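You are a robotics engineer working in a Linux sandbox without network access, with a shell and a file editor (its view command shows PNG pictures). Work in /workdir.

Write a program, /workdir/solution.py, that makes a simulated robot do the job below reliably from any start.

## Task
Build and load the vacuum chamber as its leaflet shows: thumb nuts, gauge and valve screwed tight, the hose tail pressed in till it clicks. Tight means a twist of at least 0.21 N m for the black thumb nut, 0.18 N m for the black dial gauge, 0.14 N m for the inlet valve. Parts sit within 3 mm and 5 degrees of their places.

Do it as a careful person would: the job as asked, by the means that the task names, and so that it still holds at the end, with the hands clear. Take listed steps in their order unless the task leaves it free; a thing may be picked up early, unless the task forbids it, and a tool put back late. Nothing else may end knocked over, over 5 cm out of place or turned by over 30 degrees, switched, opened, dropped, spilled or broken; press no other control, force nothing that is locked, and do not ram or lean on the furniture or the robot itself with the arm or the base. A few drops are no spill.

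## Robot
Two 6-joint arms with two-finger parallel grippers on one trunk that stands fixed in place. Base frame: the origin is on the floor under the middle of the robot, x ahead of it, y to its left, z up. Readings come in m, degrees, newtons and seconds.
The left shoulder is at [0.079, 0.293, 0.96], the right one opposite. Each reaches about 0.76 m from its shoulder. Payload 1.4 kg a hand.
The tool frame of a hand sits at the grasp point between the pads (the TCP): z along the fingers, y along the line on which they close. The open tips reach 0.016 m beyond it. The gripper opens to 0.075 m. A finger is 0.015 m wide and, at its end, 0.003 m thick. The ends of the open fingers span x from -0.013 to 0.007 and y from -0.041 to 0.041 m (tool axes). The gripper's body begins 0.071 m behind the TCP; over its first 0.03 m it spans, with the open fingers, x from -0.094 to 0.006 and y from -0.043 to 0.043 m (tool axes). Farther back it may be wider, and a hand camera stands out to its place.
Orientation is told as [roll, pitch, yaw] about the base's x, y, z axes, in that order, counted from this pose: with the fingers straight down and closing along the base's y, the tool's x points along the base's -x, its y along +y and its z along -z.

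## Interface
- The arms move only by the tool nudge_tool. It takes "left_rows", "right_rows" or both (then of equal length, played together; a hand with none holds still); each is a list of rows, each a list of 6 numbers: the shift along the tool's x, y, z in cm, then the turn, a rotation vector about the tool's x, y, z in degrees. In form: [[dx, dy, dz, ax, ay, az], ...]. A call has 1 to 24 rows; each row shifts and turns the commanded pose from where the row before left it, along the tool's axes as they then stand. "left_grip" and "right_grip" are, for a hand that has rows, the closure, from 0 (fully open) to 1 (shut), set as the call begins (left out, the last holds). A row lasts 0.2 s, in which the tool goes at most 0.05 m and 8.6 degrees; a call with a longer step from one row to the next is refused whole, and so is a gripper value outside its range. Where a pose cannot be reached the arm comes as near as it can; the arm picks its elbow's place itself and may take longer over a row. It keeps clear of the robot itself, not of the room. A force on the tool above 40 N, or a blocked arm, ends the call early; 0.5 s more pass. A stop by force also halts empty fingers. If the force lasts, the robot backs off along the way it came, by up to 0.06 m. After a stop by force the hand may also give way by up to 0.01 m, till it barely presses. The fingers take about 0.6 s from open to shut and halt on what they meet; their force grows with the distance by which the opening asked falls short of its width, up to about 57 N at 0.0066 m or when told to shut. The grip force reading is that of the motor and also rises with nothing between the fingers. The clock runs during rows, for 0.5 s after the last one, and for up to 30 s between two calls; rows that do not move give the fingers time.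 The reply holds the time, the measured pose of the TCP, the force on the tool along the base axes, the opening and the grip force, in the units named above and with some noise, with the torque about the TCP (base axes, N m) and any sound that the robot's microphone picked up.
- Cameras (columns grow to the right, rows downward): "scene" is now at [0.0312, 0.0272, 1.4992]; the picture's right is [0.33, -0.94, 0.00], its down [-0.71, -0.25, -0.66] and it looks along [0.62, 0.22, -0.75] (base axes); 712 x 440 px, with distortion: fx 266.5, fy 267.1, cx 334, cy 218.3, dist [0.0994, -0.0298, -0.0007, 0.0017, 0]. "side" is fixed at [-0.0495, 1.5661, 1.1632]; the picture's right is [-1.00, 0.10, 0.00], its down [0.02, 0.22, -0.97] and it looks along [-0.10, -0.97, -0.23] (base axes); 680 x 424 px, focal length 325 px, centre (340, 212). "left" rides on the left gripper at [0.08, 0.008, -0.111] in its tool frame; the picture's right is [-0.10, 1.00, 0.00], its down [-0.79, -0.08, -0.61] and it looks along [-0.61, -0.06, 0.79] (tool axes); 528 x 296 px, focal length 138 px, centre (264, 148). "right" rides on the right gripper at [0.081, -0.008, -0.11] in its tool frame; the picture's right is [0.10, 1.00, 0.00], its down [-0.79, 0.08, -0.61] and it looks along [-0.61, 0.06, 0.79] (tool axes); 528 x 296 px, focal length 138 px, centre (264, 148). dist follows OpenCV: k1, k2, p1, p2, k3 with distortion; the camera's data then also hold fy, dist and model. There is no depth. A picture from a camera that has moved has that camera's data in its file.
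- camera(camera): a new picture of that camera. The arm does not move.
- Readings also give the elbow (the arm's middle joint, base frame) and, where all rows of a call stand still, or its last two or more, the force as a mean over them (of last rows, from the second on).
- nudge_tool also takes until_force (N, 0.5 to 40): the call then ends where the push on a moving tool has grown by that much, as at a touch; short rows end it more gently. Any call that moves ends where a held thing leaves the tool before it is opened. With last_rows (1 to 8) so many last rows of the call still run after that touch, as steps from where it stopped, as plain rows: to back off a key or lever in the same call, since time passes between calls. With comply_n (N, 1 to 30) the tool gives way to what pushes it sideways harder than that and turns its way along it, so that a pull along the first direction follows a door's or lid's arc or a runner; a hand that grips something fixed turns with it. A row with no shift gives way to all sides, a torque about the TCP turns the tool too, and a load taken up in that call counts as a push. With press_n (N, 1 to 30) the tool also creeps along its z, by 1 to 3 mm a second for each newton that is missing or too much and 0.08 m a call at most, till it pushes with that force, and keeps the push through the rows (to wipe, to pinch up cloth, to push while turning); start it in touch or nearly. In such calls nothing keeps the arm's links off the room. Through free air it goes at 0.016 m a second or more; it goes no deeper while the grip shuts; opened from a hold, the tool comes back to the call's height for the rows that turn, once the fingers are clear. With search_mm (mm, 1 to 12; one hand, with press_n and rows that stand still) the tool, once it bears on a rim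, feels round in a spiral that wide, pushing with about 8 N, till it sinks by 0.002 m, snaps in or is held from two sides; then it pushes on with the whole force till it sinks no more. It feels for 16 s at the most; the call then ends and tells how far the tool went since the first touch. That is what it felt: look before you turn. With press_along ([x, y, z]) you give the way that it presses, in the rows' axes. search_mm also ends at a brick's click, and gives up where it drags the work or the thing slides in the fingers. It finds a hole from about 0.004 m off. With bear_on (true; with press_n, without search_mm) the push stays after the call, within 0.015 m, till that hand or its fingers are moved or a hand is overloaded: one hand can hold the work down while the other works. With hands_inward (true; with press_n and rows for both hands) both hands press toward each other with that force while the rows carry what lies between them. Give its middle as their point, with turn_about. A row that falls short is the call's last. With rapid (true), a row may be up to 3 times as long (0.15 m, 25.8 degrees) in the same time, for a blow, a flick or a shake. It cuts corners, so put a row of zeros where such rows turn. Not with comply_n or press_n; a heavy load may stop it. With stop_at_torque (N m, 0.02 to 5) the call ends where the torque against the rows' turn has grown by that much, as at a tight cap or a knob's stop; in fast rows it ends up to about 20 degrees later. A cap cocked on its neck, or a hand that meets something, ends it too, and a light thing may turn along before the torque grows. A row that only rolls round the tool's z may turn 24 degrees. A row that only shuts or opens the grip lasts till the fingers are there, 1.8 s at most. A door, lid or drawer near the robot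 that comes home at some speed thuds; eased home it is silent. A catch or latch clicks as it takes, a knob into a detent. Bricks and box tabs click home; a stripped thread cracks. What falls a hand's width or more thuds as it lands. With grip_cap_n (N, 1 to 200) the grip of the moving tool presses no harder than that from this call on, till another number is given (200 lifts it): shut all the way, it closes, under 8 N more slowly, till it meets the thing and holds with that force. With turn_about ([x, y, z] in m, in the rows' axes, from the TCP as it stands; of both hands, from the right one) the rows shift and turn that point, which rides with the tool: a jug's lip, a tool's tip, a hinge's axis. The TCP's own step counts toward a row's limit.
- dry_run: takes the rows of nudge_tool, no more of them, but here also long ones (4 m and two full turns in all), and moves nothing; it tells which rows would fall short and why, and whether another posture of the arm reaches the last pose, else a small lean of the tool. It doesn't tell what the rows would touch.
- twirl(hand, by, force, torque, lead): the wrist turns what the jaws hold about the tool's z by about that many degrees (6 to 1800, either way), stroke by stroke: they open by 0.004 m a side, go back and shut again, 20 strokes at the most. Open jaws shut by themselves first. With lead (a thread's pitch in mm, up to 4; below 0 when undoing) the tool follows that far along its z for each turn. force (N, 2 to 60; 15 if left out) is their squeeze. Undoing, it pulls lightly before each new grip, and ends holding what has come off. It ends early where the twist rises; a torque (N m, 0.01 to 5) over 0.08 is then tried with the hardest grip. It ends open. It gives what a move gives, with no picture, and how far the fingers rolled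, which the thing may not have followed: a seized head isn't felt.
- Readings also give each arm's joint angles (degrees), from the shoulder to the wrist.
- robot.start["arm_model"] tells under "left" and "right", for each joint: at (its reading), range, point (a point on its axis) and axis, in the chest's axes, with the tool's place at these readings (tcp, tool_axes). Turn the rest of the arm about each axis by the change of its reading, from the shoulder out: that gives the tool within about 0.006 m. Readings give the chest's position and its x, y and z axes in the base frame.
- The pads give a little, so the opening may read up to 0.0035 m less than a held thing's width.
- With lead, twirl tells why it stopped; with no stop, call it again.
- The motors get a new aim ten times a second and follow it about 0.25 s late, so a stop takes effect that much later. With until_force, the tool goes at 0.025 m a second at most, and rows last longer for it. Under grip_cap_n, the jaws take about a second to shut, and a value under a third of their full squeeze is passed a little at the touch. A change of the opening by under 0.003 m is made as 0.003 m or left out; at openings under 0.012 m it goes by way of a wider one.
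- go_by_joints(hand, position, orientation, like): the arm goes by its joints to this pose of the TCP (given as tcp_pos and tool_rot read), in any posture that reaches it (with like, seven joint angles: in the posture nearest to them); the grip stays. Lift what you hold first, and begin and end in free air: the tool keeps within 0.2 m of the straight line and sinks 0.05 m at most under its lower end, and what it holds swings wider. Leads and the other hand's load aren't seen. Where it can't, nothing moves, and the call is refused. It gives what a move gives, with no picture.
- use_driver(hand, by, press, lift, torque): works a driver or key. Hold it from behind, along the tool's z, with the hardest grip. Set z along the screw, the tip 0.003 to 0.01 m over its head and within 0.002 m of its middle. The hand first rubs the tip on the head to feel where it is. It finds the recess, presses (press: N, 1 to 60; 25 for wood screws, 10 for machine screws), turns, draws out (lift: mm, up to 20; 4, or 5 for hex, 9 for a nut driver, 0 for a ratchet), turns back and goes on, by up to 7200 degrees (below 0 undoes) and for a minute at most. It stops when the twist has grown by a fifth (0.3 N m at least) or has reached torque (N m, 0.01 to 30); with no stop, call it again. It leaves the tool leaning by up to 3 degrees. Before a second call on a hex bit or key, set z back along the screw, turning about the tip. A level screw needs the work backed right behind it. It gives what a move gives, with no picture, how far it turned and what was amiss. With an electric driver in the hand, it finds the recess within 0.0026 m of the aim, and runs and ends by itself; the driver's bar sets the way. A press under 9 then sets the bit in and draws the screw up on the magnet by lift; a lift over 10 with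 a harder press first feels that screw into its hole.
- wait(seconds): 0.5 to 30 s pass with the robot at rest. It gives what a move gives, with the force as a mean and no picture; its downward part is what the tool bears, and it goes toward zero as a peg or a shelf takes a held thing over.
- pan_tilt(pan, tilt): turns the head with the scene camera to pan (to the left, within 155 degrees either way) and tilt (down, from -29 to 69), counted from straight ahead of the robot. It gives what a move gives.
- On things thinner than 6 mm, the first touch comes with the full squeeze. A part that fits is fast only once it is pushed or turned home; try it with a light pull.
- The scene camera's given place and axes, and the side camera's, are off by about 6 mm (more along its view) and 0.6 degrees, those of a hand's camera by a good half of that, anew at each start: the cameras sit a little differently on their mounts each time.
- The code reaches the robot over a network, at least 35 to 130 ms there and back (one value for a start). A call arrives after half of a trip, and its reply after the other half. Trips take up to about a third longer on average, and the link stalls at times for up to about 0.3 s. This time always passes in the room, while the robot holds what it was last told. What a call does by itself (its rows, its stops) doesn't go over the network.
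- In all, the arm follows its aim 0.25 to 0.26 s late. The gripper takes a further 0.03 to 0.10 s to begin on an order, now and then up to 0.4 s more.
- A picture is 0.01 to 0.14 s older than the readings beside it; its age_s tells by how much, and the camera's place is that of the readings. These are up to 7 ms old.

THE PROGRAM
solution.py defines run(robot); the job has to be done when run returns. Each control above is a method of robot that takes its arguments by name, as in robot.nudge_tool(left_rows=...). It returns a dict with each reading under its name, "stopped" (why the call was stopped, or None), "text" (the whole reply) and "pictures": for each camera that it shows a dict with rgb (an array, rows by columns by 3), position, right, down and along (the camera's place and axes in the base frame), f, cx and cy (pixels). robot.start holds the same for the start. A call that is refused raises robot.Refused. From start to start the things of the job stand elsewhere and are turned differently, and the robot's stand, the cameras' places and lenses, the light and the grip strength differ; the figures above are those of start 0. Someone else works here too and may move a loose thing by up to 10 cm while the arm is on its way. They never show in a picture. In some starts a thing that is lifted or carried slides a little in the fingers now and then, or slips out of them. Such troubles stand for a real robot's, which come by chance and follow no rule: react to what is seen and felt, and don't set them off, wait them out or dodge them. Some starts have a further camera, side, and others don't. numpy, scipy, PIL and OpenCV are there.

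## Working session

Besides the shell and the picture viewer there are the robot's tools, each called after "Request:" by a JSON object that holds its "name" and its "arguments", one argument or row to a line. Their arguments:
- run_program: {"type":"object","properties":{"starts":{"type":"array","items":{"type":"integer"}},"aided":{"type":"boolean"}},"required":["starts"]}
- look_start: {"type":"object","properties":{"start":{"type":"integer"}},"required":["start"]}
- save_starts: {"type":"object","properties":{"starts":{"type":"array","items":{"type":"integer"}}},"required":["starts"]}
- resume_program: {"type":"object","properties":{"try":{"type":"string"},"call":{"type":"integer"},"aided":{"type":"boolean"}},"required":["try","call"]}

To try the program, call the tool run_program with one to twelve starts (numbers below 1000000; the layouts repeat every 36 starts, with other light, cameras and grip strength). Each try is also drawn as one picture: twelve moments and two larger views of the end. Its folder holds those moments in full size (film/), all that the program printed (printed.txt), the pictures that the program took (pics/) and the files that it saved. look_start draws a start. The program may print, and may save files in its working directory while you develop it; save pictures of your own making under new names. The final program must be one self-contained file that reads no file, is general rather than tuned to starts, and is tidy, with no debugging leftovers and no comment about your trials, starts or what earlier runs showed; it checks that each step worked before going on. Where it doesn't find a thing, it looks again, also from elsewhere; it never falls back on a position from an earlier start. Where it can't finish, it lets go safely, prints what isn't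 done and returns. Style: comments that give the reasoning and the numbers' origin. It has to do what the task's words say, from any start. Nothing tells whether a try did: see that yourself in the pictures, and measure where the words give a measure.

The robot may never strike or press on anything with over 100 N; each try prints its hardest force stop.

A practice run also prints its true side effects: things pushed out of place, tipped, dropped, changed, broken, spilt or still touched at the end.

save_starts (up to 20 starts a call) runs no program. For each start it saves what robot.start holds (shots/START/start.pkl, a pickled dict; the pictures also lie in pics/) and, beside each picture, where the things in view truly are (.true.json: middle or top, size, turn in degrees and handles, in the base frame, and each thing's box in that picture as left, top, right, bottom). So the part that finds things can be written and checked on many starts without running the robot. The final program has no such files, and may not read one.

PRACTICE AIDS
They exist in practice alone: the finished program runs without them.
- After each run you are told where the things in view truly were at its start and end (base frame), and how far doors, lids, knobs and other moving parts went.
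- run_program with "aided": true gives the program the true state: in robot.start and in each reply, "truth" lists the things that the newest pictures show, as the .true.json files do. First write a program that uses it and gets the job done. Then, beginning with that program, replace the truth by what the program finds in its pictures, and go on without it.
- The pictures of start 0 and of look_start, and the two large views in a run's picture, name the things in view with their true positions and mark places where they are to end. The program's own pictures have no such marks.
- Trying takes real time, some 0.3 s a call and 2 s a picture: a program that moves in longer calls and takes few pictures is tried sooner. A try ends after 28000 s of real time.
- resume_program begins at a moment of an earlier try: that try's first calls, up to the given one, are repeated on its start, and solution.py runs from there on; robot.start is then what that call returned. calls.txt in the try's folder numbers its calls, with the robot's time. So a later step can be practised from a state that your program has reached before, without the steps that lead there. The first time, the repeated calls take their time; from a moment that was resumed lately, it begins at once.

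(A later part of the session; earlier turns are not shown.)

```bash
cd /workdir && cat src/f_parts.py src/g_finding.py src/h_planning.py
```

```text
# ---------------------------------------------------------------------------
# The parts. Sizes (mm) were measured from close-up pictures. A part's origin is the
# middle of the face it stands on; the base's label and the gauge's dial face its -y.
# ---------------------------------------------------------------------------

TABLE = 0.74
LIGHT, BLUE, RED = (1, -0.4, 0.4), (-0.4, -0.5, 0.8), (-0.3, 1, 0)
STEEL_ON_BLUE, STEEL_ON_WOOD, BRASS = (1, 0.2, -0.3), (0, -0.7, 0.7), (0, 0.6, -1)
RODS = [(0, 74), (-56.7, -47.6), (56.7, -47.6)]
POCKETS = (-24, 0, 24)
PORTS = {"gauge": (-32, 0), "valve": (32, 0)}


def mark(radius, z, **more):
    """A circle drawn on a face: the mouth of a hole."""
    return Round(radius, (z - 0.1, z), edges="t", clear=True, **more)


def base_solids():
    solids = [Round(88, (0, 12), tone=BLUE), Round(46.25, (12, 25.6), hole=43.65, edges="tT", tone=STEEL_ON_BLUE),
              box((-30.2, 30.2), (-76, -70.1), (12, 12.1), edges="t", tone=STEEL_ON_BLUE)]
    for side in (1, -1):
        solids.append(box((-30, 30), (-1.6, 1.6), (12, 20), at=(0, 17.75 * side), edges="t", tone=STEEL_ON_BLUE))
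        solids.append(box((-1.7, 1.7), (-8, 8), (12, 20), at=(40.3 * side, 0), edges="t", tone=STEEL_ON_BLUE))
    for at in RODS:
        solids += [hexagon(7.6, (12, 17.7), at=at, edges="t", tone=STEEL_ON_BLUE),
                   Round(3.9, (17.7, 132), at=at, edges="s"), Round(3.9, (132, 159.3), at=at, edges="ts")]
    return solids


def lid_solids():
    a = np.arange(72) * 5 * DEG
    circle = np.column_stack([np.cos(a), np.sin(a)])
    rim = np.vstack([63 * circle] + [14.1 * circle[::3] + at for at in RODS])
    solids = [Prism(rim[ConvexHull(rim).vertices], (0, 6), edges="t", tone=STEEL_ON_WOOD)]
    solids += [mark(4.6, 6, at=at, tone=DARK) for at in RODS]
    for at in PORTS.values():
        solids += [Round(18.3, (6, 6.5), at=at, edges="t", tone=BRASS), hexagon(15, (6.5, 16), at=at, edges=""),
                   mark(7, 14.7, at=at, tone=DARK)]
    return solids


def cradle_walls():
    return ([box((-37.5, 37.5), (-2, 2), (0, 20), at=(0, 13 * side)) for side in (1, -1)]
            + [box((-1.2, 1.2), (-15, 15), (0, 20), at=(x, 0)) for x in (-36.3, -12, 12, 36.3)]
            + [box((-37.5, 37.5), (-15, 15), (0, 4))])


def gauge_solids():
    dial = pose(turn(90 * DEG * EX), (0, 0, 42 * MM))
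    return [Round(26, (-11, 11), frame=dial), box((-6.7, 6.7), (-6.7, 6.7), (3, 17), edges="s"),
            Round(9.8, (0, 3), edges="bs"), Round(6.4, (-12, 0), edges="bs")]


def valve_solids():
    return [hexagon(11.5, (0, 8), edges="bs"), Round(11, (8, 30), edges="s"), Round(9.5, (30, 43.7), edges="ts"),
            mark(5, 43.7, tone=DARK), box((-16.5, 16.5), (-20, -15.2), (13, 23), tone=RED),
            Round(6.4, (-12, 0), edges="bs")]


TRAY_TOP = 18
PEGS = [(55.7 * k, 0) for k in range(-2, 3)]
TRAY_PLACES = [("washer", (*at, 26)) for at in PEGS[:3]] + [("ring", (*at, 26)) for at in PEGS[3:]] + [
    ("gauge", (-105.4, 65.5, TRAY_TOP)), ("valve", (-47.8, 65.5, TRAY_TOP)), ("tail", (-4, 65.5, TRAY_TOP))] + [
    ("blank", (37.1 + 44.5 * k, 65.5, 5)) for k in range(3)]

# kind: (solids as the cameras see them, how many times it repeats in a full turn; 0 for round)
SHAPES = {
    "base": (base_solids(), 1),
    "black gasket": ([Round(59.8, (0, 4), hole=48.5, edges="tbTB", tone=DARK)], 0),
    "cradle": ([box((-37.4, 37.4), (-14.9, 14.9), (0, 20), tone=LIGHT)] + [
        box((-10, 10), (-10.3, 10.3), (19.9, 20), at=(x, 0), edges="t", tone=DARK, clear=True) for x in POCKETS], 2),
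    "blank": ([box((-10, 10), (-10, 10), (0, 80))], 4),
    "sinker": ([box((-38.8, 38.8), (-14.8, 14.8), (0, 12), edges="ts"), Round(6.5, (12, 24), edges="ts")], 2),
    "tube": ([Round(54, (0, 110), hole=48.8, edges="tbsT", clear=True)], 0),
    "red gasket": ([Round(59.8, (0, 10), hole=46.8, edges="tbT", tone=RED)], 0),
    "lid": (lid_solids(), 1),
    "washer": ([Round(11, (0, 2), edges="tb"), mark(4.45, 2)], 0),
    "nut": ([Round(14.9, (4, 15), tone=DARK), Round(8, (0, 4), edges=""), mark(4, 15, tone=DARK)], 0),
    "ring": ([Round(10, (0, 3), hole=6.8, edges="tbT", tone=BLUE)], 0),
    "gauge": (gauge_solids(), 1),
    "valve": (valve_solids(), 1),
    "tail": ([Round(7, (0, 9)), Round(4, (9, 33), edges="ts"), Round(4.4, (-12, 0), edges="bs")], 0),
    "tray": ([box((-141, 147), (-26, 93.4), (0, TRAY_TOP), edges="tb")], 1),
}
BODIES = {  # where what a finger meets differs from what a camera sees
    "cradle": cradle_walls(),
    "tube": SHAPES["tube"][0],
    "battens": [Round(70, (0, 8))],  # under the black gasket; a fingertip may rest on them
    "clutter": [box((190, 600), (-60, 130), (0, 45)), box((170, 600), (130, 400), (0, 100))],  # right of the tray
    "tray": SHAPES["tray"][0] + [Round(5.5, (TRAY_TOP, 26), at=at) for at in PEGS],
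}


class Thing:
    """A part or an obstacle, at the pose T."""

    def __init__(self, kind, T, body=None):
        self.kind, self.T = kind, T
        self.solids, self.symmetry = SHAPES.get(kind, ([], 1))
        self.body = body or BODIES.get(kind) or [s for s in self.solids if not s.clear]
        self.corners = np.vstack([apply(s.frame, np.column_stack([ring, np.full(len(ring), z)]))
                                  for s in self.body for ring in [s.footprint()]
                                  for z in np.linspace(s.low, s.high, int((s.high - s.low) / 0.03) + 2)])
        self.bounds = self.corners.min(0), self.corners.max(0)
        self.fitted = False  # built into the chamber

    def distance(self, points, far):
        """Distance of points from the thing; any over `far` may be given as too small, but not under it."""
        p = apply(inverse(self.T), points)
        distance = norm(np.maximum(np.maximum(self.bounds[0] - p, p - self.bounds[1]), 0))
        near = distance < far
        if near.any():
            distance[near] = np.min([s.distance(p[near]) for s in self.body], 0)
        return distance

    def shadow_distance(self, points):
        """Distance of points from the thing as seen from above; negative inside its outline."""
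        hull = ConvexHull(apply(self.T, self.corners)[:, :2]).equations
        return (points[..., :2] @ hull[:, :2].T + hull[:, 2]).max(-1)

    def yaws(self, step=10 * DEG):
        """The turns about its own axis that leave it looking the same."""
        return np.arange(0, 2 * np.pi - 1e-6, 2 * np.pi / self.symmetry if self.symmetry else step)


# ---------------------------------------------------------------------------
# Finding parts: colours tell roughly where one lies, its edges then tell exactly.
# Every camera is balanced so that the table's wood has one colour. The others are given
# against that, as logarithms: brightness, red over green, blue over the other two.
# ---------------------------------------------------------------------------

WOOD = np.array([135.0, 120.0, 82.0])
COLOURS = {  # mean and spread, measured on the parts
    "wood": ((-0.04, 0, 0), (0.18, 0.045, 0.06)),
    "pale": ((0.36, 0.03, -0.08), (0.12, 0.05, 0.08)),
    "haze": ((0.03, -0.11, 0.15), (0.18, 0.045, 0.06)),
    "grey": ((0.08, -0.17, 0.29), (0.22, 0.06, 0.08)),
    "white": ((0.6, -0.11, 0.3), (0.18, 0.06, 0.08)),
    "black": ((-1.0, -0.1, 0.27), (0.3, 0.12, 0.18)),
    "blue": ((-0.27, -0.41, 0.84), (0.3, 0.16, 0.22)),
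    "red": ((-0.3, 0.65, -0.39), (0.25, 0.22, 0.22)),
    "brass": ((-0.15, 0, -0.35), (0.35, 0.08, 0.18)),
}


def around(radius, z, at=(0, 0), count=12):
    a = 2 * np.pi * np.arange(count) / count
    return np.column_stack([at[0] + radius * np.cos(a), at[1] + radius * np.sin(a), 0 * a + z])


def grid(xs, ys, z):
    return np.stack(np.meshgrid(xs, ys, z), -1).reshape(-1, 3).astype(float)


def beside(colours, x, y, z):
    """One group of points for each side of a rectangle."""
    return ([(colours, grid((-0.6 * x, 0, 0.6 * x), (side * y,), z)) for side in (1, -1)]
            + [(colours, grid((-x, x), (-0.3 * y, 0, 0.3 * y), z))])


# kind: (height of its foot over the table, [(colours, points in mm)]); a "-" before colours means "not".
# The first group is the same whichever way the part is turned.
PAINT = {
    "base": (0, [("blue", np.vstack([around(80, 12, count=18), around(62, 12)])), ("-blue", around(99, 6, count=18))]),
    "tray": (0, [("pale", around(20, 18)), ("pale", grid(np.arange(-130, 140, 33), (-18, 22), 18)),
                 ("-pale", np.vstack([grid(np.arange(-120, 140, 40), (-42,), 0), grid((-156, 162), (-10, 20), 9)])),
                 ("-wood pale", np.vstack([around(7, 27, at, 6) for at in PEGS]))]),
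    "lid": (12, [("grey", around(5, 6, count=4)),
                 ("grey", np.vstack([grid((-12, 0, 12), (30, 45), 6), grid((-40, -20, 0, 20, 40), (-33, -46), 6)])),
                 ("-grey white", np.vstack([around(12, 16, at, 6) for at in PORTS.values()])),
                 ("-grey", np.array([(0, -74, 6), (-62, 45, 6), (62, 45, 6), (-76, 0, 6), (76, 0, 6)])),
                 ("grey", np.array([(0.85 * x, 0.85 * y, 6) for x, y in RODS]))]),
    "red gasket": (0, [("red", around(54, 8, count=20)), ("-red", np.vstack([around(36, 5), around(72, 5)]))]),
    "black gasket": (12, [("black", around(54, 3, count=20)), ("-black", around(38, 3)), ("-black", around(70, 3))]),
    "cradle": (0, [("white grey", around(10, 20)), ("white grey", grid((-32, -16, 16, 32), (-11, 0, 11), 20)),
                   ("-white", grid(POCKETS, (0,), 20)), *beside("white", 36, 13, 20)[::2],
                   *beside("-white grey", 52, 30, 10)]),
    "sinker": (0, [("grey", around(11, 12)), ("grey", grid((-32, -18, 18, 32), (-9, 0, 9), 12)),
                   *beside("-grey white", 49, 26, 6)]),
    "tube": (0, [("haze grey", np.vstack([around(42, z) for z in (10, 55, 100)])),
                 ("-haze grey", around(130, 55)), ("-haze grey", grid((0,), (-66, 66), (30, 55, 80)))]),
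    "nut": (0, [("black", around(9, 13, count=8)), ("-black", around(26, 7)), ("wood haze", around(26, 7))]),
}


def wood_gains(views, table):
    """Gains that give the table its standard colour; most of these points show bare wood."""
    seen = [sample(view.rgb, pixels)[view.usable(pixels)] for view in views for pixels in [view.project(table)]]
    return WOOD / np.maximum(np.median(np.vstack(seen), 0), 10)


def colour_shares(view):
    """For each colour a picture of how surely a pixel has it."""
    r, g, b = np.log((cv2.GaussianBlur(view.balanced, (0, 0), 0.6) + 3) / (WOOD + 3)).transpose(2, 0, 1)
    colour = np.dstack([(r + g + b) / 3, r - g, b - (r + g) / 2])
    odds = {name: np.exp(-0.5 * np.sum(((colour - mean) / spread) ** 2, -1))
            for name, (mean, spread) in COLOURS.items()}
    total = sum(odds.values()) + 0.003
    return {name: odd / total for name, odd in odds.items()}


def paint_score(view, paint, places, yaw):
    """How well the colours round each place suit the part: 0 to 1."""
    score = np.ones(len(places))
    for colours, points in paint:
        live = np.flatnonzero(score > 0.15)
        pixels = view.project(places[live, None] + apply(flat(yaw=yaw), points * MM))
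        usable = view.usable(pixels)
        u, v = np.moveaxis(np.round(pixels).astype(int) * usable[..., None], -1, 0)
        share = sum(view.shares[name][v, u] for name in colours.lstrip("-").split())
        share = 1 - share if colours[0] == "-" else share
        score[live] *= np.sum(share * usable, 1) / np.maximum(usable.sum(1), 0.6 * len(points))
    return score * (score > 0.15)


def candidates(view, kind, low, high, known, count):
    """The likeliest poses of a part on the table between two corners, best first, with their scores."""
    foot, paint = PAINT[kind]
    view.shares = view.shares or colour_shares(view)
    size, symmetry = max(norm(points[:, :2]).max() for _, points in paint) * MM, SHAPES[kind][1]
    step = np.clip(size / 15, 3 * MM, 6 * MM)
    places = grid(np.arange(low[0], high[0], step), np.arange(low[1], high[1], step), TABLE + foot * MM)
    places = places[paint_score(view, paint[:1], places, 0) > 0.3]
    for thing in known:
        places = places[thing.shadow_distance(places) > 8 * MM]
    yaws = np.arange(0, 2 * np.pi / symmetry, 1.5 * step / size) if symmetry and kind != "base" else [0.0]
    scores = np.array([paint_score(view, paint, places, yaw) for yaw in yaws])
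    best, found = scores.max(0), []
    while len(found) < count and best.any():
        k = best.argmax()
        found.append((flat(*places[k], yaws[scores[:, k].argmax()]), best[k]))
        best = np.where(norm(places - places[k]) < max(0.025, 0.3 * size), 0, best)
    return found


def search(views, kind, low, high, known, count=1):
    """Fits of up to `count` parts of a kind, sought by colour in the first view and checked in all."""
    solids, found = SHAPES[kind][0], []
    others = [(thing.solids, thing.T) for thing in known]
    for T, score in candidates(views[0], kind, low, high, known, count + 2):
        if len(found) >= count and score < 0.6 * found[count - 1][0]:
            break
        if kind == "base":  # its colour is the same all round; the rods and rails tell its turn
            T = max((Fit(views[:1], solids, T @ flat(yaw=yaw * DEG), (5, 5, 0.5, 0.1, 0.1, 5), reaches=(3, 2))
                     for yaw in range(0, 360, 10)), key=lambda fit: fit.match).T
        spread, near = (8, 8, 5, 1, 1, 6), nearest_views(views, T)
        rough = Fit(views[:1], solids, T, (8, 8, 0.5, 0.1, 0.1, 6), others, reaches=(4, 3, 2))
        fit = Fit(near, solids, T, spread, others, reaches=(6, 4, 3, 2, 1.5, 1.5), start=rough.T)
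        found = sorted(found + [(score * min(fit.match / 0.5, 1), fit)], key=lambda f: -f[0])
    return [fit for merit, fit in found[:count] if merit > 0.15]


def nearest_views(views, T, count=6):
    """The first view, and the nearest others that show a place."""
    showing = [view for view in views[1:] if view.usable(view.project(T[:3, 3] + 0.01 * EZ))]
    return views[:1] + sorted(showing, key=lambda view: norm(view.T[:3, 3] - T[:3, 3]))[:count]


def table_edges(view):
    """The x of the table's front edge and the y of its left end: where the wood's colour ends."""
    view.shares = view.shares or colour_shares(view)
    xs, ys = np.arange(0.1, 0.6, 4 * MM), np.arange(-0.3, 0.9, 4 * MM)
    pixels = view.project(grid(xs, ys, TABLE)).reshape(len(ys), len(xs), 2)
    wood = (sample(view.shares["wood"] + view.shares["pale"], pixels) > 0.7) & view.usable(pixels)
    front = np.argmax(wood[ys < 0.35].mean(0) > 0.55)
    return xs[front], ys[np.flatnonzero(wood[:, front + 2:].mean(1) > 0.5)[-1]]


# ---------------------------------------------------------------------------
# Keeping clear. An arm is a cloud of balls (x, y, z, radius); the robot itself keeps
# clear only of its own body.
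# ---------------------------------------------------------------------------

def finger_balls():
    """One finger with its pad at y = 0: a wedge, narrow at the tip. Rows: z, back edge's x, thickness."""
    balls = []
    for z, back, thick in ((14, -6, 3), (10.5, -9.5, 3.4), (6, -13.5, 4), (0, -19, 4.8), (-8, -26, 6), (-17, -34, 9),
                           (-28, -45, 14), (-42, -60, 20), (-57, -94, 26)):
        r = thick / 2
        count = int((FINGER_FRONT - back - thick) / max(1.7 * r, 4)) + 2
        balls += [(x, r, z, r) for x in np.linspace(back + r, FINGER_FRONT - r, count)]
    return np.array(balls)


FINGER_BALLS = finger_balls()


def hand_balls(sign, opening):
    fingers = FINGER_BALLS + [0, opening / MM / 2, 0, 0]
    plate = [(x, y, -80, 14) for x in np.linspace(-82, -6, 5) for y in (-31, -10.5, 10.5, 31)]
    motor = [(-44, 0, z, 31) for z in (-110, -135, -160, -185)] + [(-82, 0, -102, 14)]
    camera = [(x, sign * x / 10, -120, 7) for x in range(-10, 75, 10)] + [(87, 8.5 * sign, -119, 17)]
    return np.vstack([fingers, fingers * [1, -1, 1, 1], plate, motor, camera]) * MM


def arm_balls(arm, q, opening):
    """Middles (..., n, 3) and radii for joint angles q: the links, the hand, then what it holds."""
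    T, points, axes = arm.chain.frames(q)
    hand = hand_balls(arm.chain.sign, opening)
    if arm.held:
        hand = np.vstack([hand, np.insert(apply(arm.in_hand, arm.held.corners), 3, 0, axis=1)])
    shoulder, elbow, knuckle, wrist = (points[..., k, :] for k in (1, 2, 3, 4))
    out = arm.chain.sign * axes[..., 4, :]
    links = [wrist + 0.06 * out, knuckle + 0.04 * out] + [
        a + share * (b - a) for a, b in ((knuckle, elbow), (elbow, shoulder)) for share in (0, 0.2, 0.4, 0.6)]
    middles = np.concatenate([np.stack(links, -2),
                              hand[:, :3] @ np.swapaxes(T[..., :3, :3], -1, -2) + T[..., None, :3, 3]], -2)
    return middles, np.r_[np.full(len(links), 0.045), hand[:, 3]]


LINK_BALLS = 10
TRUNK = [box((-100, 150), (-440, 440), (780, 865)), Round(40, (865, 1600))]


class Space:
    """What one arm has to keep clear of: the table, the trunk, the things, and the other arm in some postures."""

    def __init__(self, arm, things, other=None, postures=None):
        self.arm, self.things, self.other = arm, list(things) + [Thing("trunk", np.eye(4), TRUNK)], None
        if other:
            middles, radii = arm_balls(other, np.array([other.q] if postures is None else postures), other.opening)
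            kept = (radii > 4 * MM) | (np.arange(len(radii)) % 4 == 0)
            self.other = middles[:, kept].reshape(-1, 3), np.tile(radii[kept], len(middles))

    def gaps(self, q, opening, far=0.03):
        """Each ball's gap to the nearest obstacle, up to `far`."""
        middles, radii = arm_balls(self.arm, q, opening)
        points, radii = middles.reshape(-1, 3), np.broadcast_to(radii, middles.shape[:-1]).ravel()
        gap = np.minimum(points[:, 2] - TABLE - radii, far)
        for thing in self.things:
            reach = apply(thing.T, thing.corners)
            near = np.all((points > reach.min(0) - (far + radii)[:, None])
                          & (points < reach.max(0) + (far + radii)[:, None]), 1)
            if near.any():
                gap[near] = np.minimum(gap[near], thing.distance(points[near], far + radii[near]) - radii[near])
        if self.other:
            near = (((radii > 4 * MM) | (np.arange(len(radii)) % middles.shape[-2] % 4 == 0))
                    & np.all((points > self.other[0].min(0) - 0.15) & (points < self.other[0].max(0) + 0.15), 1))
            # The robot's own guard bends a move that brings the arms within a few centimetres.
            between = (cdist(points[near], self.other[0]) - self.other[1]).min(1) - radii[near] - 0.025
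            gap[near] = np.minimum(gap[near], between)
        return gap.reshape(middles.shape[:-1])

    def clearance(self, q, opening):
        return self.gaps(q, opening).min(-1)

    def crowding(self, q, opening):
        """0 with room all round; grows as the links, the fingertips or the rest of the hand come near things."""
        hand = hand_balls(self.arm.chain.sign, opening)
        back = np.r_[np.full(LINK_BALLS, 0.3), norm(hand[:, [0, 2]] - [0, 0.015])]
        gaps = self.gaps(q, opening)[..., :len(back)]
        share = np.clip(gaps / np.minimum(2 * MM + 0.11 * back, 0.025), 0.01, 1)
        return sum(1 / share[..., (back >= low) & (back < high)].min(-1) - 1
                   for low, high in ((0, 0.02), (0.02, 0.06), (0.06, 0.29), (0.29, 1)))

    def leg(self, a, b):
        count = int(np.abs((b - a) * [0.6, 0.6, 0.5, 0.3, 0.2, 0.15]).sum() / 0.015) + 2
        return np.linspace(a, b, count)

    def route(self, start, goal, opening, margin=0.018):
        """Joint angles from start to goal with `margin` all round; near its ends, with what these have."""
        ends = self.chain_points(np.array([start, goal]))
        at_ends = self.gaps(np.array([start, goal]), opening) - 1.5 * MM

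        def clear(a, b):
            path = self.leg(a, b)
            gone = norm(self.chain_points(path)[:, None] - ends).max(-1)
            wanted = np.minimum((at_ends + 0.15 * gone[..., None]).min(1), margin)
            return np.all(self.gaps(path, opening) >= wanted)

        if clear(start, goal):
            return self.leg(start, goal)
        random = np.random.default_rng(0)
        trees = [[start]], [[goal]]
        for attempt in range(400):
            tree, other = trees[attempt % 2], trees[1 - attempt % 2]
            branch = tree[0] if attempt < 40 else tree[random.integers(len(tree))]
            via = self.higher(branch[-1], other[0][0], random)
            if via is not None and clear(branch[-1], via):
                tree.append(branch + [via])
                for far_branch in sorted(other, key=lambda b: len(b) + norm(b[-1] - via))[:4]:
                    if clear(via, far_branch[-1]):
                        corners = (tree[-1] + far_branch[::-1])[::1 - 2 * (attempt % 2)]
                        return np.vstack([self.leg(a, b) for a, b in zip(corners, corners[1:])])
        raise Failed(f"no clear way for the {self.arm.side} arm")

    def chain_points(self, q):
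        T = self.arm.chain.tool(q)
        return np.stack([T[..., :3, 3], T[..., :3, :3] @ np.array([0.087, 0, -0.119]) + T[..., :3, 3]], -2)

    def higher(self, q, toward, random):
        """A random posture above q; the hand tips outward where it has to, to get that high."""
        chain = self.arm.chain
        if random.random() < 0.4:
            q = q + random.uniform(0, 0.6) * (toward - q) + random.normal(0, 8 * DEG, 6)
        T = chain.tool(q)
        out = unit((T[:3, 3] - chain.root) * [1, 1, 0])
        by = random.uniform(0.03, 0.2) * EZ - random.uniform(0, 0.12) * out * (random.random() < 0.4)
        for tip in np.arange(0, 50, 10) * DEG:
            via = chain.solve(pose(turn(tip * np.cross(out, EZ)) @ T[:3, :3], T[:3, 3] + by))
            if self.arm.room(via) > 2 * DEG:
                return via
        return None
```

```bash
cd /workdir && cat src/i_cell.py src/j_grips.py src/k_handling.py
```

```text
# ---------------------------------------------------------------------------
# The robot at its table: looking, getting about, and keeping track of the things.
# ---------------------------------------------------------------------------

# Places for the left hand's camera, mirrored for the right: TCP, then heading, lean and roll in degrees.
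# They differ in every joint, so that each joint's offset shows, and stay 7 cm over the rods.
SURVEY = [((0.30, 0.42, 0.99), 5, 10, 0), ((0.47, 0.44, 0.98), -20, 30, 15), ((0.50, 0.22, 0.98), -25, 28, -20),
          ((0.36, 0.22, 0.98), -55, 20, -35), ((0.33, 0.13, 0.99), 10, 20, 25), ((0.45, 0.05, 0.99), -35, 42, 0),
          ((0.27, 0.26, 0.97), -30, 5, 10)]
PARKED = ((0.24, 0.56, 1.06), 55, 25, 0)  # out of the head camera's way
WORKSPACE = (0.15, -0.45), (0.92, 0.72)
HEAD_TURNS = [(4, 55), (22, 50), (-16, 50)]  # pan and tilt; the first shows the whole workspace
COUNTS = {"nut": 3}


class Cell:
    def __init__(self, robot):
        self.link = Link(robot)
        self.arms = [Arm(self.link, side) for side in ("left", "right")]
        self.things, self.gains, self.head_error = [], {}, np.eye(4)
        self.front = self.left_end = None  # the table's edges

    def all(self, kind):
        return [thing for thing in self.things if thing.kind == kind]

    def one(self, kind):
        return self.all(kind)[0]

    def other(self, arm):
        return self.arms[arm is self.arms[0]]

    def standing(self, but=()):
        return [t for t in self.things if t not in but and all(t is not arm.held for arm in self.arms)]

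    # ----- getting about

    def posture(self, arm, place):
        at, *angles = place
        heading, lean, roll = np.array(angles) * DEG * [arm.chain.sign, 1, arm.chain.sign]
        return arm.chain.solve(pose(hand_axes(heading, lean, roll), np.array(at) * [1, arm.chain.sign, 1]))

    def go(self, arm, q, pace=0.03, may_park=True):
        try:
            path = Space(arm, self.standing(), self.other(arm)).route(arm.q, q, arm.opening)
        except Failed:
            if not may_park:
                raise
            self.park(self.other(arm))
            return self.go(arm, q, pace, False)
        arm.follow(arm.timed(path, pace))

    def park(self, arm):
        q = self.posture(arm, PARKED)
        if norm(q - arm.q) > 10 * DEG:
            self.go(arm, q, 0.035, False)

    def make_room(self, arm, postures):
        """Park the other arm if it stands near these postures."""
        other = self.other(arm)
        if Space(other, [], arm, postures).clearance(other.q, other.opening) < 0.012:
            self.park(other)

    # ----- looking

    def look(self, arm=None):
        """A picture from a hand's camera, or else from the head's."""
        if arm:
            view = arm.look()
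        else:
            view = View(self.link.call("camera", camera="scene")["pictures"]["scene"])
            view.T = view.T @ self.head_error
        view.balance(self.gains.get(arm.side if arm else "scene", np.ones(3)))
        return view

    def look_over(self, turn_number=0):
        for arm in self.arms:
            if not arm.held:
                self.park(arm)
        pan, tilt = HEAD_TURNS[turn_number]
        self.link.call("pan_tilt", pan=pan, tilt=tilt)
        return self.look()

    def hiding(self, *but):
        """All that may stand between a camera and a part."""
        for arm in self.arms:
            if arm.held:
                arm.held.T = arm.tool @ arm.in_hand
        near = [t for t in self.things if t not in but and t.solids
                and any(norm(t.T[:2, 3] - b.T[:2, 3]) < 0.2 for b in but)]
        return [(t.solids, t.T) for t in near] + [(hand_solids(a.opening, a.chain.sign), a.tool) for a in self.arms]

    # ----- the first look round

    def survey(self):
        # Until the things are found, all up to the rods' height counts as taken.
        self.things = [Thing("unknown", np.eye(4), [box((170, 900), (-900, 900), (700, 915))])]
        views = [self.look_over()]
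        for arm in self.arms:
            for place in SURVEY:
                self.go(arm, self.posture(arm, place), 0.035)
                views.append(self.look(arm))
            self.park(arm)
        for arm in (None, *self.arms):
            own = [view for view in views if view.arm is arm]
            gains = wood_gains(own, grid(np.arange(0.36, 0.66, 0.01), np.arange(-0.1, 0.5, 0.01), TABLE))
            self.gains[arm.side if arm else "scene"] = gains
            for view in own:
                view.balance(gains)
        calibration = Calibration(self.arms, views)
        self.head_error = calibration.head_error
        self.find_parts(views)
        level = [thing for thing in self.things if thing.kind not in ("tube", "tray")]
        calibration.level(level, [TABLE + PAINT[thing.kind][0] * MM for thing in level])
        self.head_error = calibration.head_error
        for thing in self.things:
            T = flat(*thing.T[:2, 3], TABLE + PAINT[thing.kind][0] * MM, yaw_of(thing.T))
            thing.T = Fit(nearest_views(views, T), thing.solids, T, (6, 6, 0.3, 0.05, 0.05, 3), self.hiding(thing),
                          reaches=(5, 4, 3, 2, 1.5, 1.5)).T
        tray, gasket = self.one("tray"), self.one("black gasket")
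        self.things += [Thing(kind, tray.T @ pose(at=np.array(at) * MM)) for kind, at in TRAY_PLACES]
        self.things += [Thing("battens", flat(*gasket.T[:2, 3], TABLE)), Thing("clutter", tray.T)]
        self.front, self.left_end = table_edges(views[0])
        self.survey_views = views  #dev

    def find_parts(self, views):
        found = []
        for kind in PAINT:
            count = COUNTS.get(kind, 1)
            fits = search(views, kind, *WORKSPACE, found, count)
            for turn_number in range(1, len(HEAD_TURNS)):
                if len(fits) < count:
                    fits = search([self.look_over(turn_number)] + views[1:], kind, *WORKSPACE, found, count)
            for view in views[1:]:
                if len(fits) < count:
                    fits += search([view] + [v for v in views if v is not view], kind, *WORKSPACE,
                                   found + [Thing(kind, fit.T) for fit in fits], count - len(fits))
            if len(fits) < count:
                raise Failed(f"the {kind} was not found")
            found += [Thing(kind, fit.T) for fit in fits]
        self.things = found


# ---------------------------------------------------------------------------
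# Grips. The fingers always close level; the hand may lean about that line, which
# lengthens its reach. About 20 degrees suits the slant of the fingertips best.
# ---------------------------------------------------------------------------

PAD = np.array([(x, 0, z) for z in np.arange(-15, 16.1, 0.5) for x in np.arange(-9, 6.1, 0.5)
                if x > -6 - 1.1 * (16 - z)]) * MM
LEANS = np.array([0, 6, 12, 18, 24, 30, 36, 42, 47, 52]) * DEG
BOTH_WAYS = (0, 180)

# kind: [(where on the part, directions of closing, width there, height of the fingertips and of the
#         top of the faces they grip, how much worse this grip is than the best)], in mm and degrees
PINCHES = {
    "base": [(45 * np.array([np.cos(a * DEG), np.sin(a * DEG)]), (a, a + 180), 2.6, 14.5, 25.6, 0)
             for a in range(0, 360, 10)],
    "black gasket": [((54.2, 0), BOTH_WAYS, 11.3, -1.5, 4, 0)],
    "red gasket": [((53.3, 0), BOTH_WAYS, 13, 2, 10, 0)],
    "tube": [((51.4, 0), BOTH_WAYS, 5.2, 88, 110, 0)],
    "cradle": [((x, 0), (90,), 30, 10, 20, abs(x) / 20) for x in (-20, 0, 20)],
    "blank": [((0, 0), (0,), 20, 58, 80, 0)],
    "sinker": [((0, 0), (90,), 30, 3, 12, 0)] + [((0, 0), range(0, 180, 15), 13, 14, 24, 1)],
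    "lid": [(at, range(30, 360, 60), 26, 8, 16, 0) for at in PORTS.values()],
    "washer": [((0, 0), (0,), 22, -3.5, 2, 0)],
    "nut": [((0, 0), (0,), 30, 2.5, 15, 0)],
    "ring": [((0, 0), (0,), 20, -1.5, 3, 0)],
    "valve": [((0, 0), range(0, 360, 15), 19, 31.5, 43.7, 0)],
    "gauge": [((0, 0), (90, 270), 22, 40, 62, 0)],
    "tail": [((0, 0), (0,), 8, 10.5, 30, 0)],
}
SIDE_ROOM = 8 * MM  # between each open finger and the part


class Grip:
    """The tool's pose T in a part's axes, with the pads' touching part centred on `at`."""

    def __init__(self, at, across, lean, width, tip, top, cost=0.0):
        R = hand_axes(across - np.pi / 2, lean)
        pad = PAD @ R.T
        height = tip * MM - pad[:, 2].min()
        touching = pad[pad[:, 2] + height < top * MM].mean(0)
        self.T = pose(R, np.r_[np.array(at) * MM - touching[:2], height])
        self.lean, self.width, self.tip = lean, width * MM, tip * MM
        self.cost = cost + abs(lean - 20 * DEG) / (30 * DEG)


def grips_for(kind):
    return [Grip(at, across * DEG, lean, *rest) for at, directions, *rest in PINCHES[kind]
            for across in directions for lean in LEANS]


def upright_ways(arm, poses, rise):
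    """Joint angles (..., 5, 6) along the straight way up from tool poses."""
    poses = np.repeat(poses[..., None, :, :], 5, -3)
    poses[..., 2, 3] += rise * np.array([0, 0.2, 0.45, 0.7, 1])
    return arm.chain.solve(poses)


def way_costs(space, poses, rise, opening):
    """How poor each tool pose is, with the way up from it: inf if it is unreachable or in something."""
    q = upright_ways(space.arm, poses, rise)
    room = space.arm.room(q).min(-1)
    costs = np.full(room.shape, np.inf)
    able = np.argwhere(room > 1.5 * DEG)
    for first in range(0, len(able), 100):
        some = tuple(able[first:first + 100].T)
        crowding = space.crowding(q[some], opening).max(-1)
        # The wrist's sideways joint is best near its middle: there its small steps move the tip level.
        sideways = (q[some][:, 0, 4] - 90 * DEG) / (35 * DEG)
        costs[some] = np.where(crowding < 12, crowding + 8 * DEG / room[some] + sideways ** 2, np.inf)
    return costs


class Plan:
    """Which arm takes a part with which grip, and the part's turn about its own axis at each end."""

    def __init__(self, cost, arm=None, grip=None, yaws=None):
        self.cost, self.arm, self.grip, self.yaws = cost, arm, grip, yaws


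def best_plan(arms, thing, ends, grips=None):
    """`ends` are (part's pose, the turns allowed there, rise, room beside the fingers, things around)."""
    grips = grips or grips_for(thing.kind)
    best = Plan(np.inf)
    for arm, width in itertools.product(arms, {grip.width for grip in grips}):
        some = [grip for grip in grips if grip.width == width]
        costs, chosen = np.array([grip.cost for grip in some]), []
        for T, yaws, rise, side_room, things in ends:
            live = costs < best.cost
            poses = np.array([T @ flat(yaw=yaw) for yaw in yaws]) @ np.array([grip.T for grip in some])[:, None]
            each = np.full(poses.shape[:2], np.inf)
            each[live] = way_costs(Space(arm, things), poses[live], rise, width + 2 * side_room)
            costs, chosen = costs + each.min(1), chosen + [np.asarray(yaws)[each.argmin(1)]]
        if costs.min() < best.cost:
            best = Plan(costs.min(), arm, some[costs.argmin()], [yaws[costs.argmin()] for yaws in chosen])
    return best


# ---------------------------------------------------------------------------
# Handling: taking a part, bringing it over its place under both hands' cameras, setting it in.
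# ---------------------------------------------------------------------------

SQUEEZE = {"ring": 8, "washer": 20, "cradle": 20, "black gasket": 20, "red gasket": 20, "blank": 25, "nut": 25,
           "sinker": 35, "gauge": 35, "valve": 35, "tube": 45}  # N; the rest take the full grip
HOVER = 6 * MM


def lifted(T, by):
    return shifted(T, by * EZ)


def nearest_turn(T, like, symmetry):
    """T turned about its own axis, as its symmetry allows, to lie as near as it can to `like`."""
    angle = yaw_of(inverse(T) @ like)
    return T @ flat(yaw=angle - (wrapped(angle, 2 * np.pi / symmetry) if symmetry else 0))


class Moved(Failed):
    """A part was found some way from where the plan had it."""


class Handling(Cell):
    def fit(self, views, thing, spread, T=None, reaches=(4, 3, 2, 1.5, 1.5), start=None):
        return Fit(views, thing.solids, thing.T if T is None else T, spread, self.hiding(thing), reaches, start)

    def sight(self, view, thing, doubt):
        """The best fit of a standing part that may lie up to `doubt` from its place."""
        spread = (doubt / MM, doubt / MM, 1.2, 0.4, 0.4, 4)
        fits, outline = [self.fit([view], thing, spread)], Outline(view, thing.solids, thing.T, self.hiding(thing))
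        if len(outline.at) > 5:
            middle = apply(thing.T, outline.points.mean(0))
            shift, _ = outline.best_shift(int(doubt * view.f / norm(middle - view.T[:3, 3])) + 2)
            ray = view.rays(view.project(middle) + shift)
            there = view.T[:3, 3] + ray * (middle[2] - view.T[2, 3]) / ray[2]
            fits.append(self.fit([view], thing, spread, shifted(thing.T, there - middle), (3, 2, 1.5, 1.5)))
        return max(fits, key=lambda fit: fit.match)

    def set_pose(self, thing, T):
        """Take over a part's place and yaw, for it and all that is built on it or lies on it."""
        change = flat(*T[:2, 3], 0, yaw_of(T)) @ inverse(flat(*thing.T[:2, 3], 0, yaw_of(thing.T)))
        for other in self.things:
            if other is thing or (other.fitted and thing.kind == "base"):
                other.T = change @ other.T

    def find_again(self, thing, arm):
        """Look at a standing part from nearby; returns its fitted pose."""
        fit = self.sight(self.look(arm), thing, 10 * MM)
        note("  sight", thing.kind, (fit.T[:3, 3] - thing.T[:3, 3]) * 1000, wrapped(yaw_of(fit.T) - yaw_of(thing.T)) / DEG, fit.match, fit.seen)  #dev
        if fit.match < 0.35:
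            raise Failed(f"the {thing.kind} is not where it was")
        self.set_pose(thing, fit.T)
        return fit.T

    def reach_for(self, arm, thing, grip, yaw, rise, side_room=SIDE_ROOM):
        """Bring the open fingers round a part."""
        held_at = flat(yaw=yaw) @ grip.T
        way = upright_ways(arm, thing.T @ held_at, rise)
        self.make_room(arm, way)
        arm.set_opening(grip.width + 2 * side_room)
        self.go(arm, way[-1])
        T = self.find_again(thing, arm)
        frame = inverse(held_at) @ pose(at=held_at[:3, 3])  # level, at the TCP
        arm.move(arm.hover(frame, T @ held_at @ frame, 10 * MM), 0.012)
        T = self.find_again(thing, arm)
        goal = flat(*T[:3, 3], yaw_of(T)) @ held_at @ frame
        arm.trim(frame, goal, 0.8 * MM, tries=6)
        for _ in range(2):
            if abs(arm.tool[2, 3] - goal[2, 3]) > 0.8 * MM:
                arm.sink(np.zeros(3), goal[2, 3])
        note("  at grasp", (arm.tool[:3, 3] - goal[:3, 3]) * 1000, turn_vector(arm.tool @ frame @ inverse(goal)) / DEG)  #dev
        return flat(*T[:3, 3], yaw_of(T)) @ flat(yaw=yaw)

    def close_on(self, arm, thing, grip):
        arm.grip(0, 7, grip_cap_n=SQUEEZE.get(thing.kind, 200))
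        note("  opening", arm.opening * 1000, arm.reading("finger_force"))  #dev
        # The pads give by up to 3.5 mm; a curved wall reads 2 mm thicker than it is.
        if not max(grip.width - 4 * MM, 1 * MM) < arm.opening < grip.width + 4 * MM:
            raise Failed(f"the fingers closed to {arm.opening / MM:.1f} mm on the {thing.kind}")

    def take(self, plan, thing, rise):
        arm, grip = plan.arm, plan.grip
        T = self.reach_for(arm, thing, grip, plan.yaws[0], rise)
        before = arm.tool
        self.close_on(arm, thing, grip)
        # The closing fingers centre the part between them.
        in_hand = inverse(before) @ T
        in_hand[1, 3] = inverse(grip.T)[1, 3]
        arm.held, arm.in_hand, arm.grasp = thing, in_hand, grip
        arm.move(lifted(arm.tool, rise), 0.008)
        self.check_hold(arm)

    def check_hold(self, arm):
        """See how the part sits in the fingers."""
        thing, view = arm.held, self.look(arm)
        fit = self.fit([view], thing, (1.5, 1.5, 1.2, 2.5, 2.5, 2.5), arm.tool @ arm.in_hand)
        note("  hold", (fit.T[:3, 3] - thing.T[:3, 3]) * 1000, turn_vector(fit.T @ inverse(thing.T)) / DEG, fit.match, fit.seen, arm.opening * 1000, (arm.aim - arm.read()) / DEG)  #dev
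        if arm.opening < 1 * MM or arm.opening < arm.grasp.width - 5 * MM:
            raise Failed(f"the {thing.kind} has left the fingers")
        if fit.match > 0.3:
            arm.in_hand = inverse(arm.tool) @ fit.T
        return view

    # ----- the other hand as a second eye

    def watch(self, worker, postures, points):
        """Put the other hand's camera where it sees these points well, across the worker's line of sight."""
        arm, random, count = self.other(worker), np.random.default_rng(0), 6000
        middle = points.mean(0)
        around_z, up, far, aside, lean, roll = random.uniform(
            [-180 * DEG, 10 * DEG, 0.10, -60 * DEG, 20 * DEG, -25 * DEG],
            [180 * DEG, 50 * DEG, 0.32, 60 * DEG, 85 * DEG, 25 * DEG], (count, 6)).T
        poses = np.tile(np.eye(4), (count, 1, 1))
        poses[:, :3, :3] = about(2, around_z + np.pi + aside) @ about(1, -lean) @ about(2, roll) @ FINGERS_DOWN
        poses[:, :3, 3] = (middle + far[:, None] * (about(2, around_z) @ about(1, -up))[..., 0]
                           - poses[:, :3, :3] @ arm.mount[:3, 3])
        q = np.vstack([arm.q, arm.chain.solve(poses)])
        stay = np.arange(len(q)) == 0
        able = arm.room(q) > 3 * DEG
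        q, stay = q[able], stay[able]
        cameras = arm.chain.tool(q) @ arm.mount
        seen = (points - cameras[:, None, :3, 3]) @ cameras[:, :3, :3]
        slopes = seen[..., :2] / np.maximum(seen[..., 2:], 0.01)
        # The picture spans slopes of 1.9 by 1.07; its own fingers fill the half with y over 0.
        inside = (np.abs(slopes[..., 0]) < 1.7) & (slopes[..., 1] > -0.98) & (slopes[..., 1] < -0.08)
        sight, own_sight = (unit(middle - T[..., :3, 3]) for T in (cameras, worker.chain.tool(postures[0]) @ worker.mount))
        merit = inside.mean(1) ** 2 * norm(np.cross(sight, own_sight)) / (norm(seen.mean(1)) + 0.05) * (1 + 0.3 * stay)
        some = np.argsort(-merit)[:500]
        some = some[Space(arm, self.standing(), worker, postures).clearance(q[some], arm.opening) > 0.015][:80]
        tool = worker.chain.tool(postures[0])
        hiding = [(hand_solids(worker.opening, worker.chain.sign), tool)] + [
            (t.solids, t.T) for t in self.standing() if t.kind in ("base", "lid", "gauge", "valve", "blank", "sinker")
            and norm(t.T[:2, 3] - middle[:2]) < 0.25]
        for k in some:
            shown = np.ones(len(points), bool)
            for solids, T in hiding:
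                there, eye = apply(inverse(T), points), apply(inverse(T), cameras[k, :3, 3])
                for solid in solids:
                    shown &= solid.clear or ~solid.hides(there, eye)
            merit[k] *= shown.mean()
        for k in sorted(some, key=lambda k: -merit[k])[:5]:
            try:
                note("  watch", merit[k], stay[k], (cameras[k, :3, 3] - middle) * 1000)  #dev
                return stay[k] or self.go(arm, q[k], may_park=False)
            except Failed:
                continue

    def anchored(self, view, anchor):
        """Correct a view's pose so that it shows the anchor at its known place; returns the correction."""
        fit = self.fit([view], anchor, (3, 3, 2, 0.35, 0.35, 0.6), reaches=(5, 4, 3, 2, 1.5, 1.5))
        correction = anchor.T @ inverse(fit.T) if fit.match > 0.3 else np.eye(4)
        note("    anchor", view.arm.side, (fit.T[:3, 3] - anchor.T[:3, 3]) * 1000, turn_vector(fit.T @ inverse(anchor.T)) / DEG, fit.match, fit.seen)  #dev
        view.T = correction @ view.T
        return correction

    def line_up(self, arm, anchor, target, seat, entry, within):
        """Bring the held part over its seat (in the target's axes); returns the seat as the arm reads it."""
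        thing = arm.held
        lever = 0.0 if thing.symmetry == 0 or thing.kind in PORTS else norm(thing.corners[:, :2]).max()
        symmetry = thing.symmetry if lever else 0
        for attempt in range(6):
            views = [self.look(arm), self.look(self.other(arm))]
            correction = [self.anchored(view, anchor) for view in views][0]
            if target is not anchor:
                fit = self.fit(views, target, (1, 1, 0.5, 0.3, 0.3, 1), reaches=(2.5, 2, 1.5, 1.5))
                note("    target", (fit.T[:3, 3] - target.T[:3, 3]) * 1000, fit.match, fit.seen)  #dev
                target.T = fit.T if fit.match > 0.3 else target.T
            fit = self.fit(views, thing, (2, 2, 2, 2, 2, 2), correction @ arm.tool @ arm.in_hand)
            change = inverse(arm.in_hand) @ inverse(correction @ arm.tool) @ fit.T  #dev
            if fit.match < 0.25:
                raise Failed(f"the {thing.kind} is not seen in the fingers")
            arm.in_hand = inverse(correction @ arm.tool) @ fit.T
            goal = nearest_turn(inverse(correction) @ target.T @ seat, arm.tool @ arm.in_hand, symmetry)
            mouth = lifted(goal, entry)
            miss = arm.landing_miss(arm.in_hand, mouth)
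            askew = norm(turn_vector(arm.hover(arm.in_hand, mouth, HOVER) @ inverse(arm.tool))[:2])
            above = (arm.tool @ arm.in_hand)[2, 3] - mouth[2, 3]
            note("    held", change[:3, 3] * 1000, turn_vector(change) / DEG, fit.match, fit.seen, "miss", miss[:2] * 1000, miss[2] / DEG, "askew", askew / DEG, "above", above * 1000)  #dev
            if norm(miss * [1, 1, lever]) < within and askew < 2 * DEG:
                break
            if norm(miss[:2]) > 5 * MM or askew > 1.5 * DEG or abs(miss[2]) > 2.5 * DEG or not 2 * MM < above < 14 * MM:
                arm.move(arm.hover(arm.in_hand, mouth, HOVER + 1 * MM), 0.004)
            arm.trim(arm.in_hand, mouth, max(0.25 * MM, within / 2), lever)
        return goal
```

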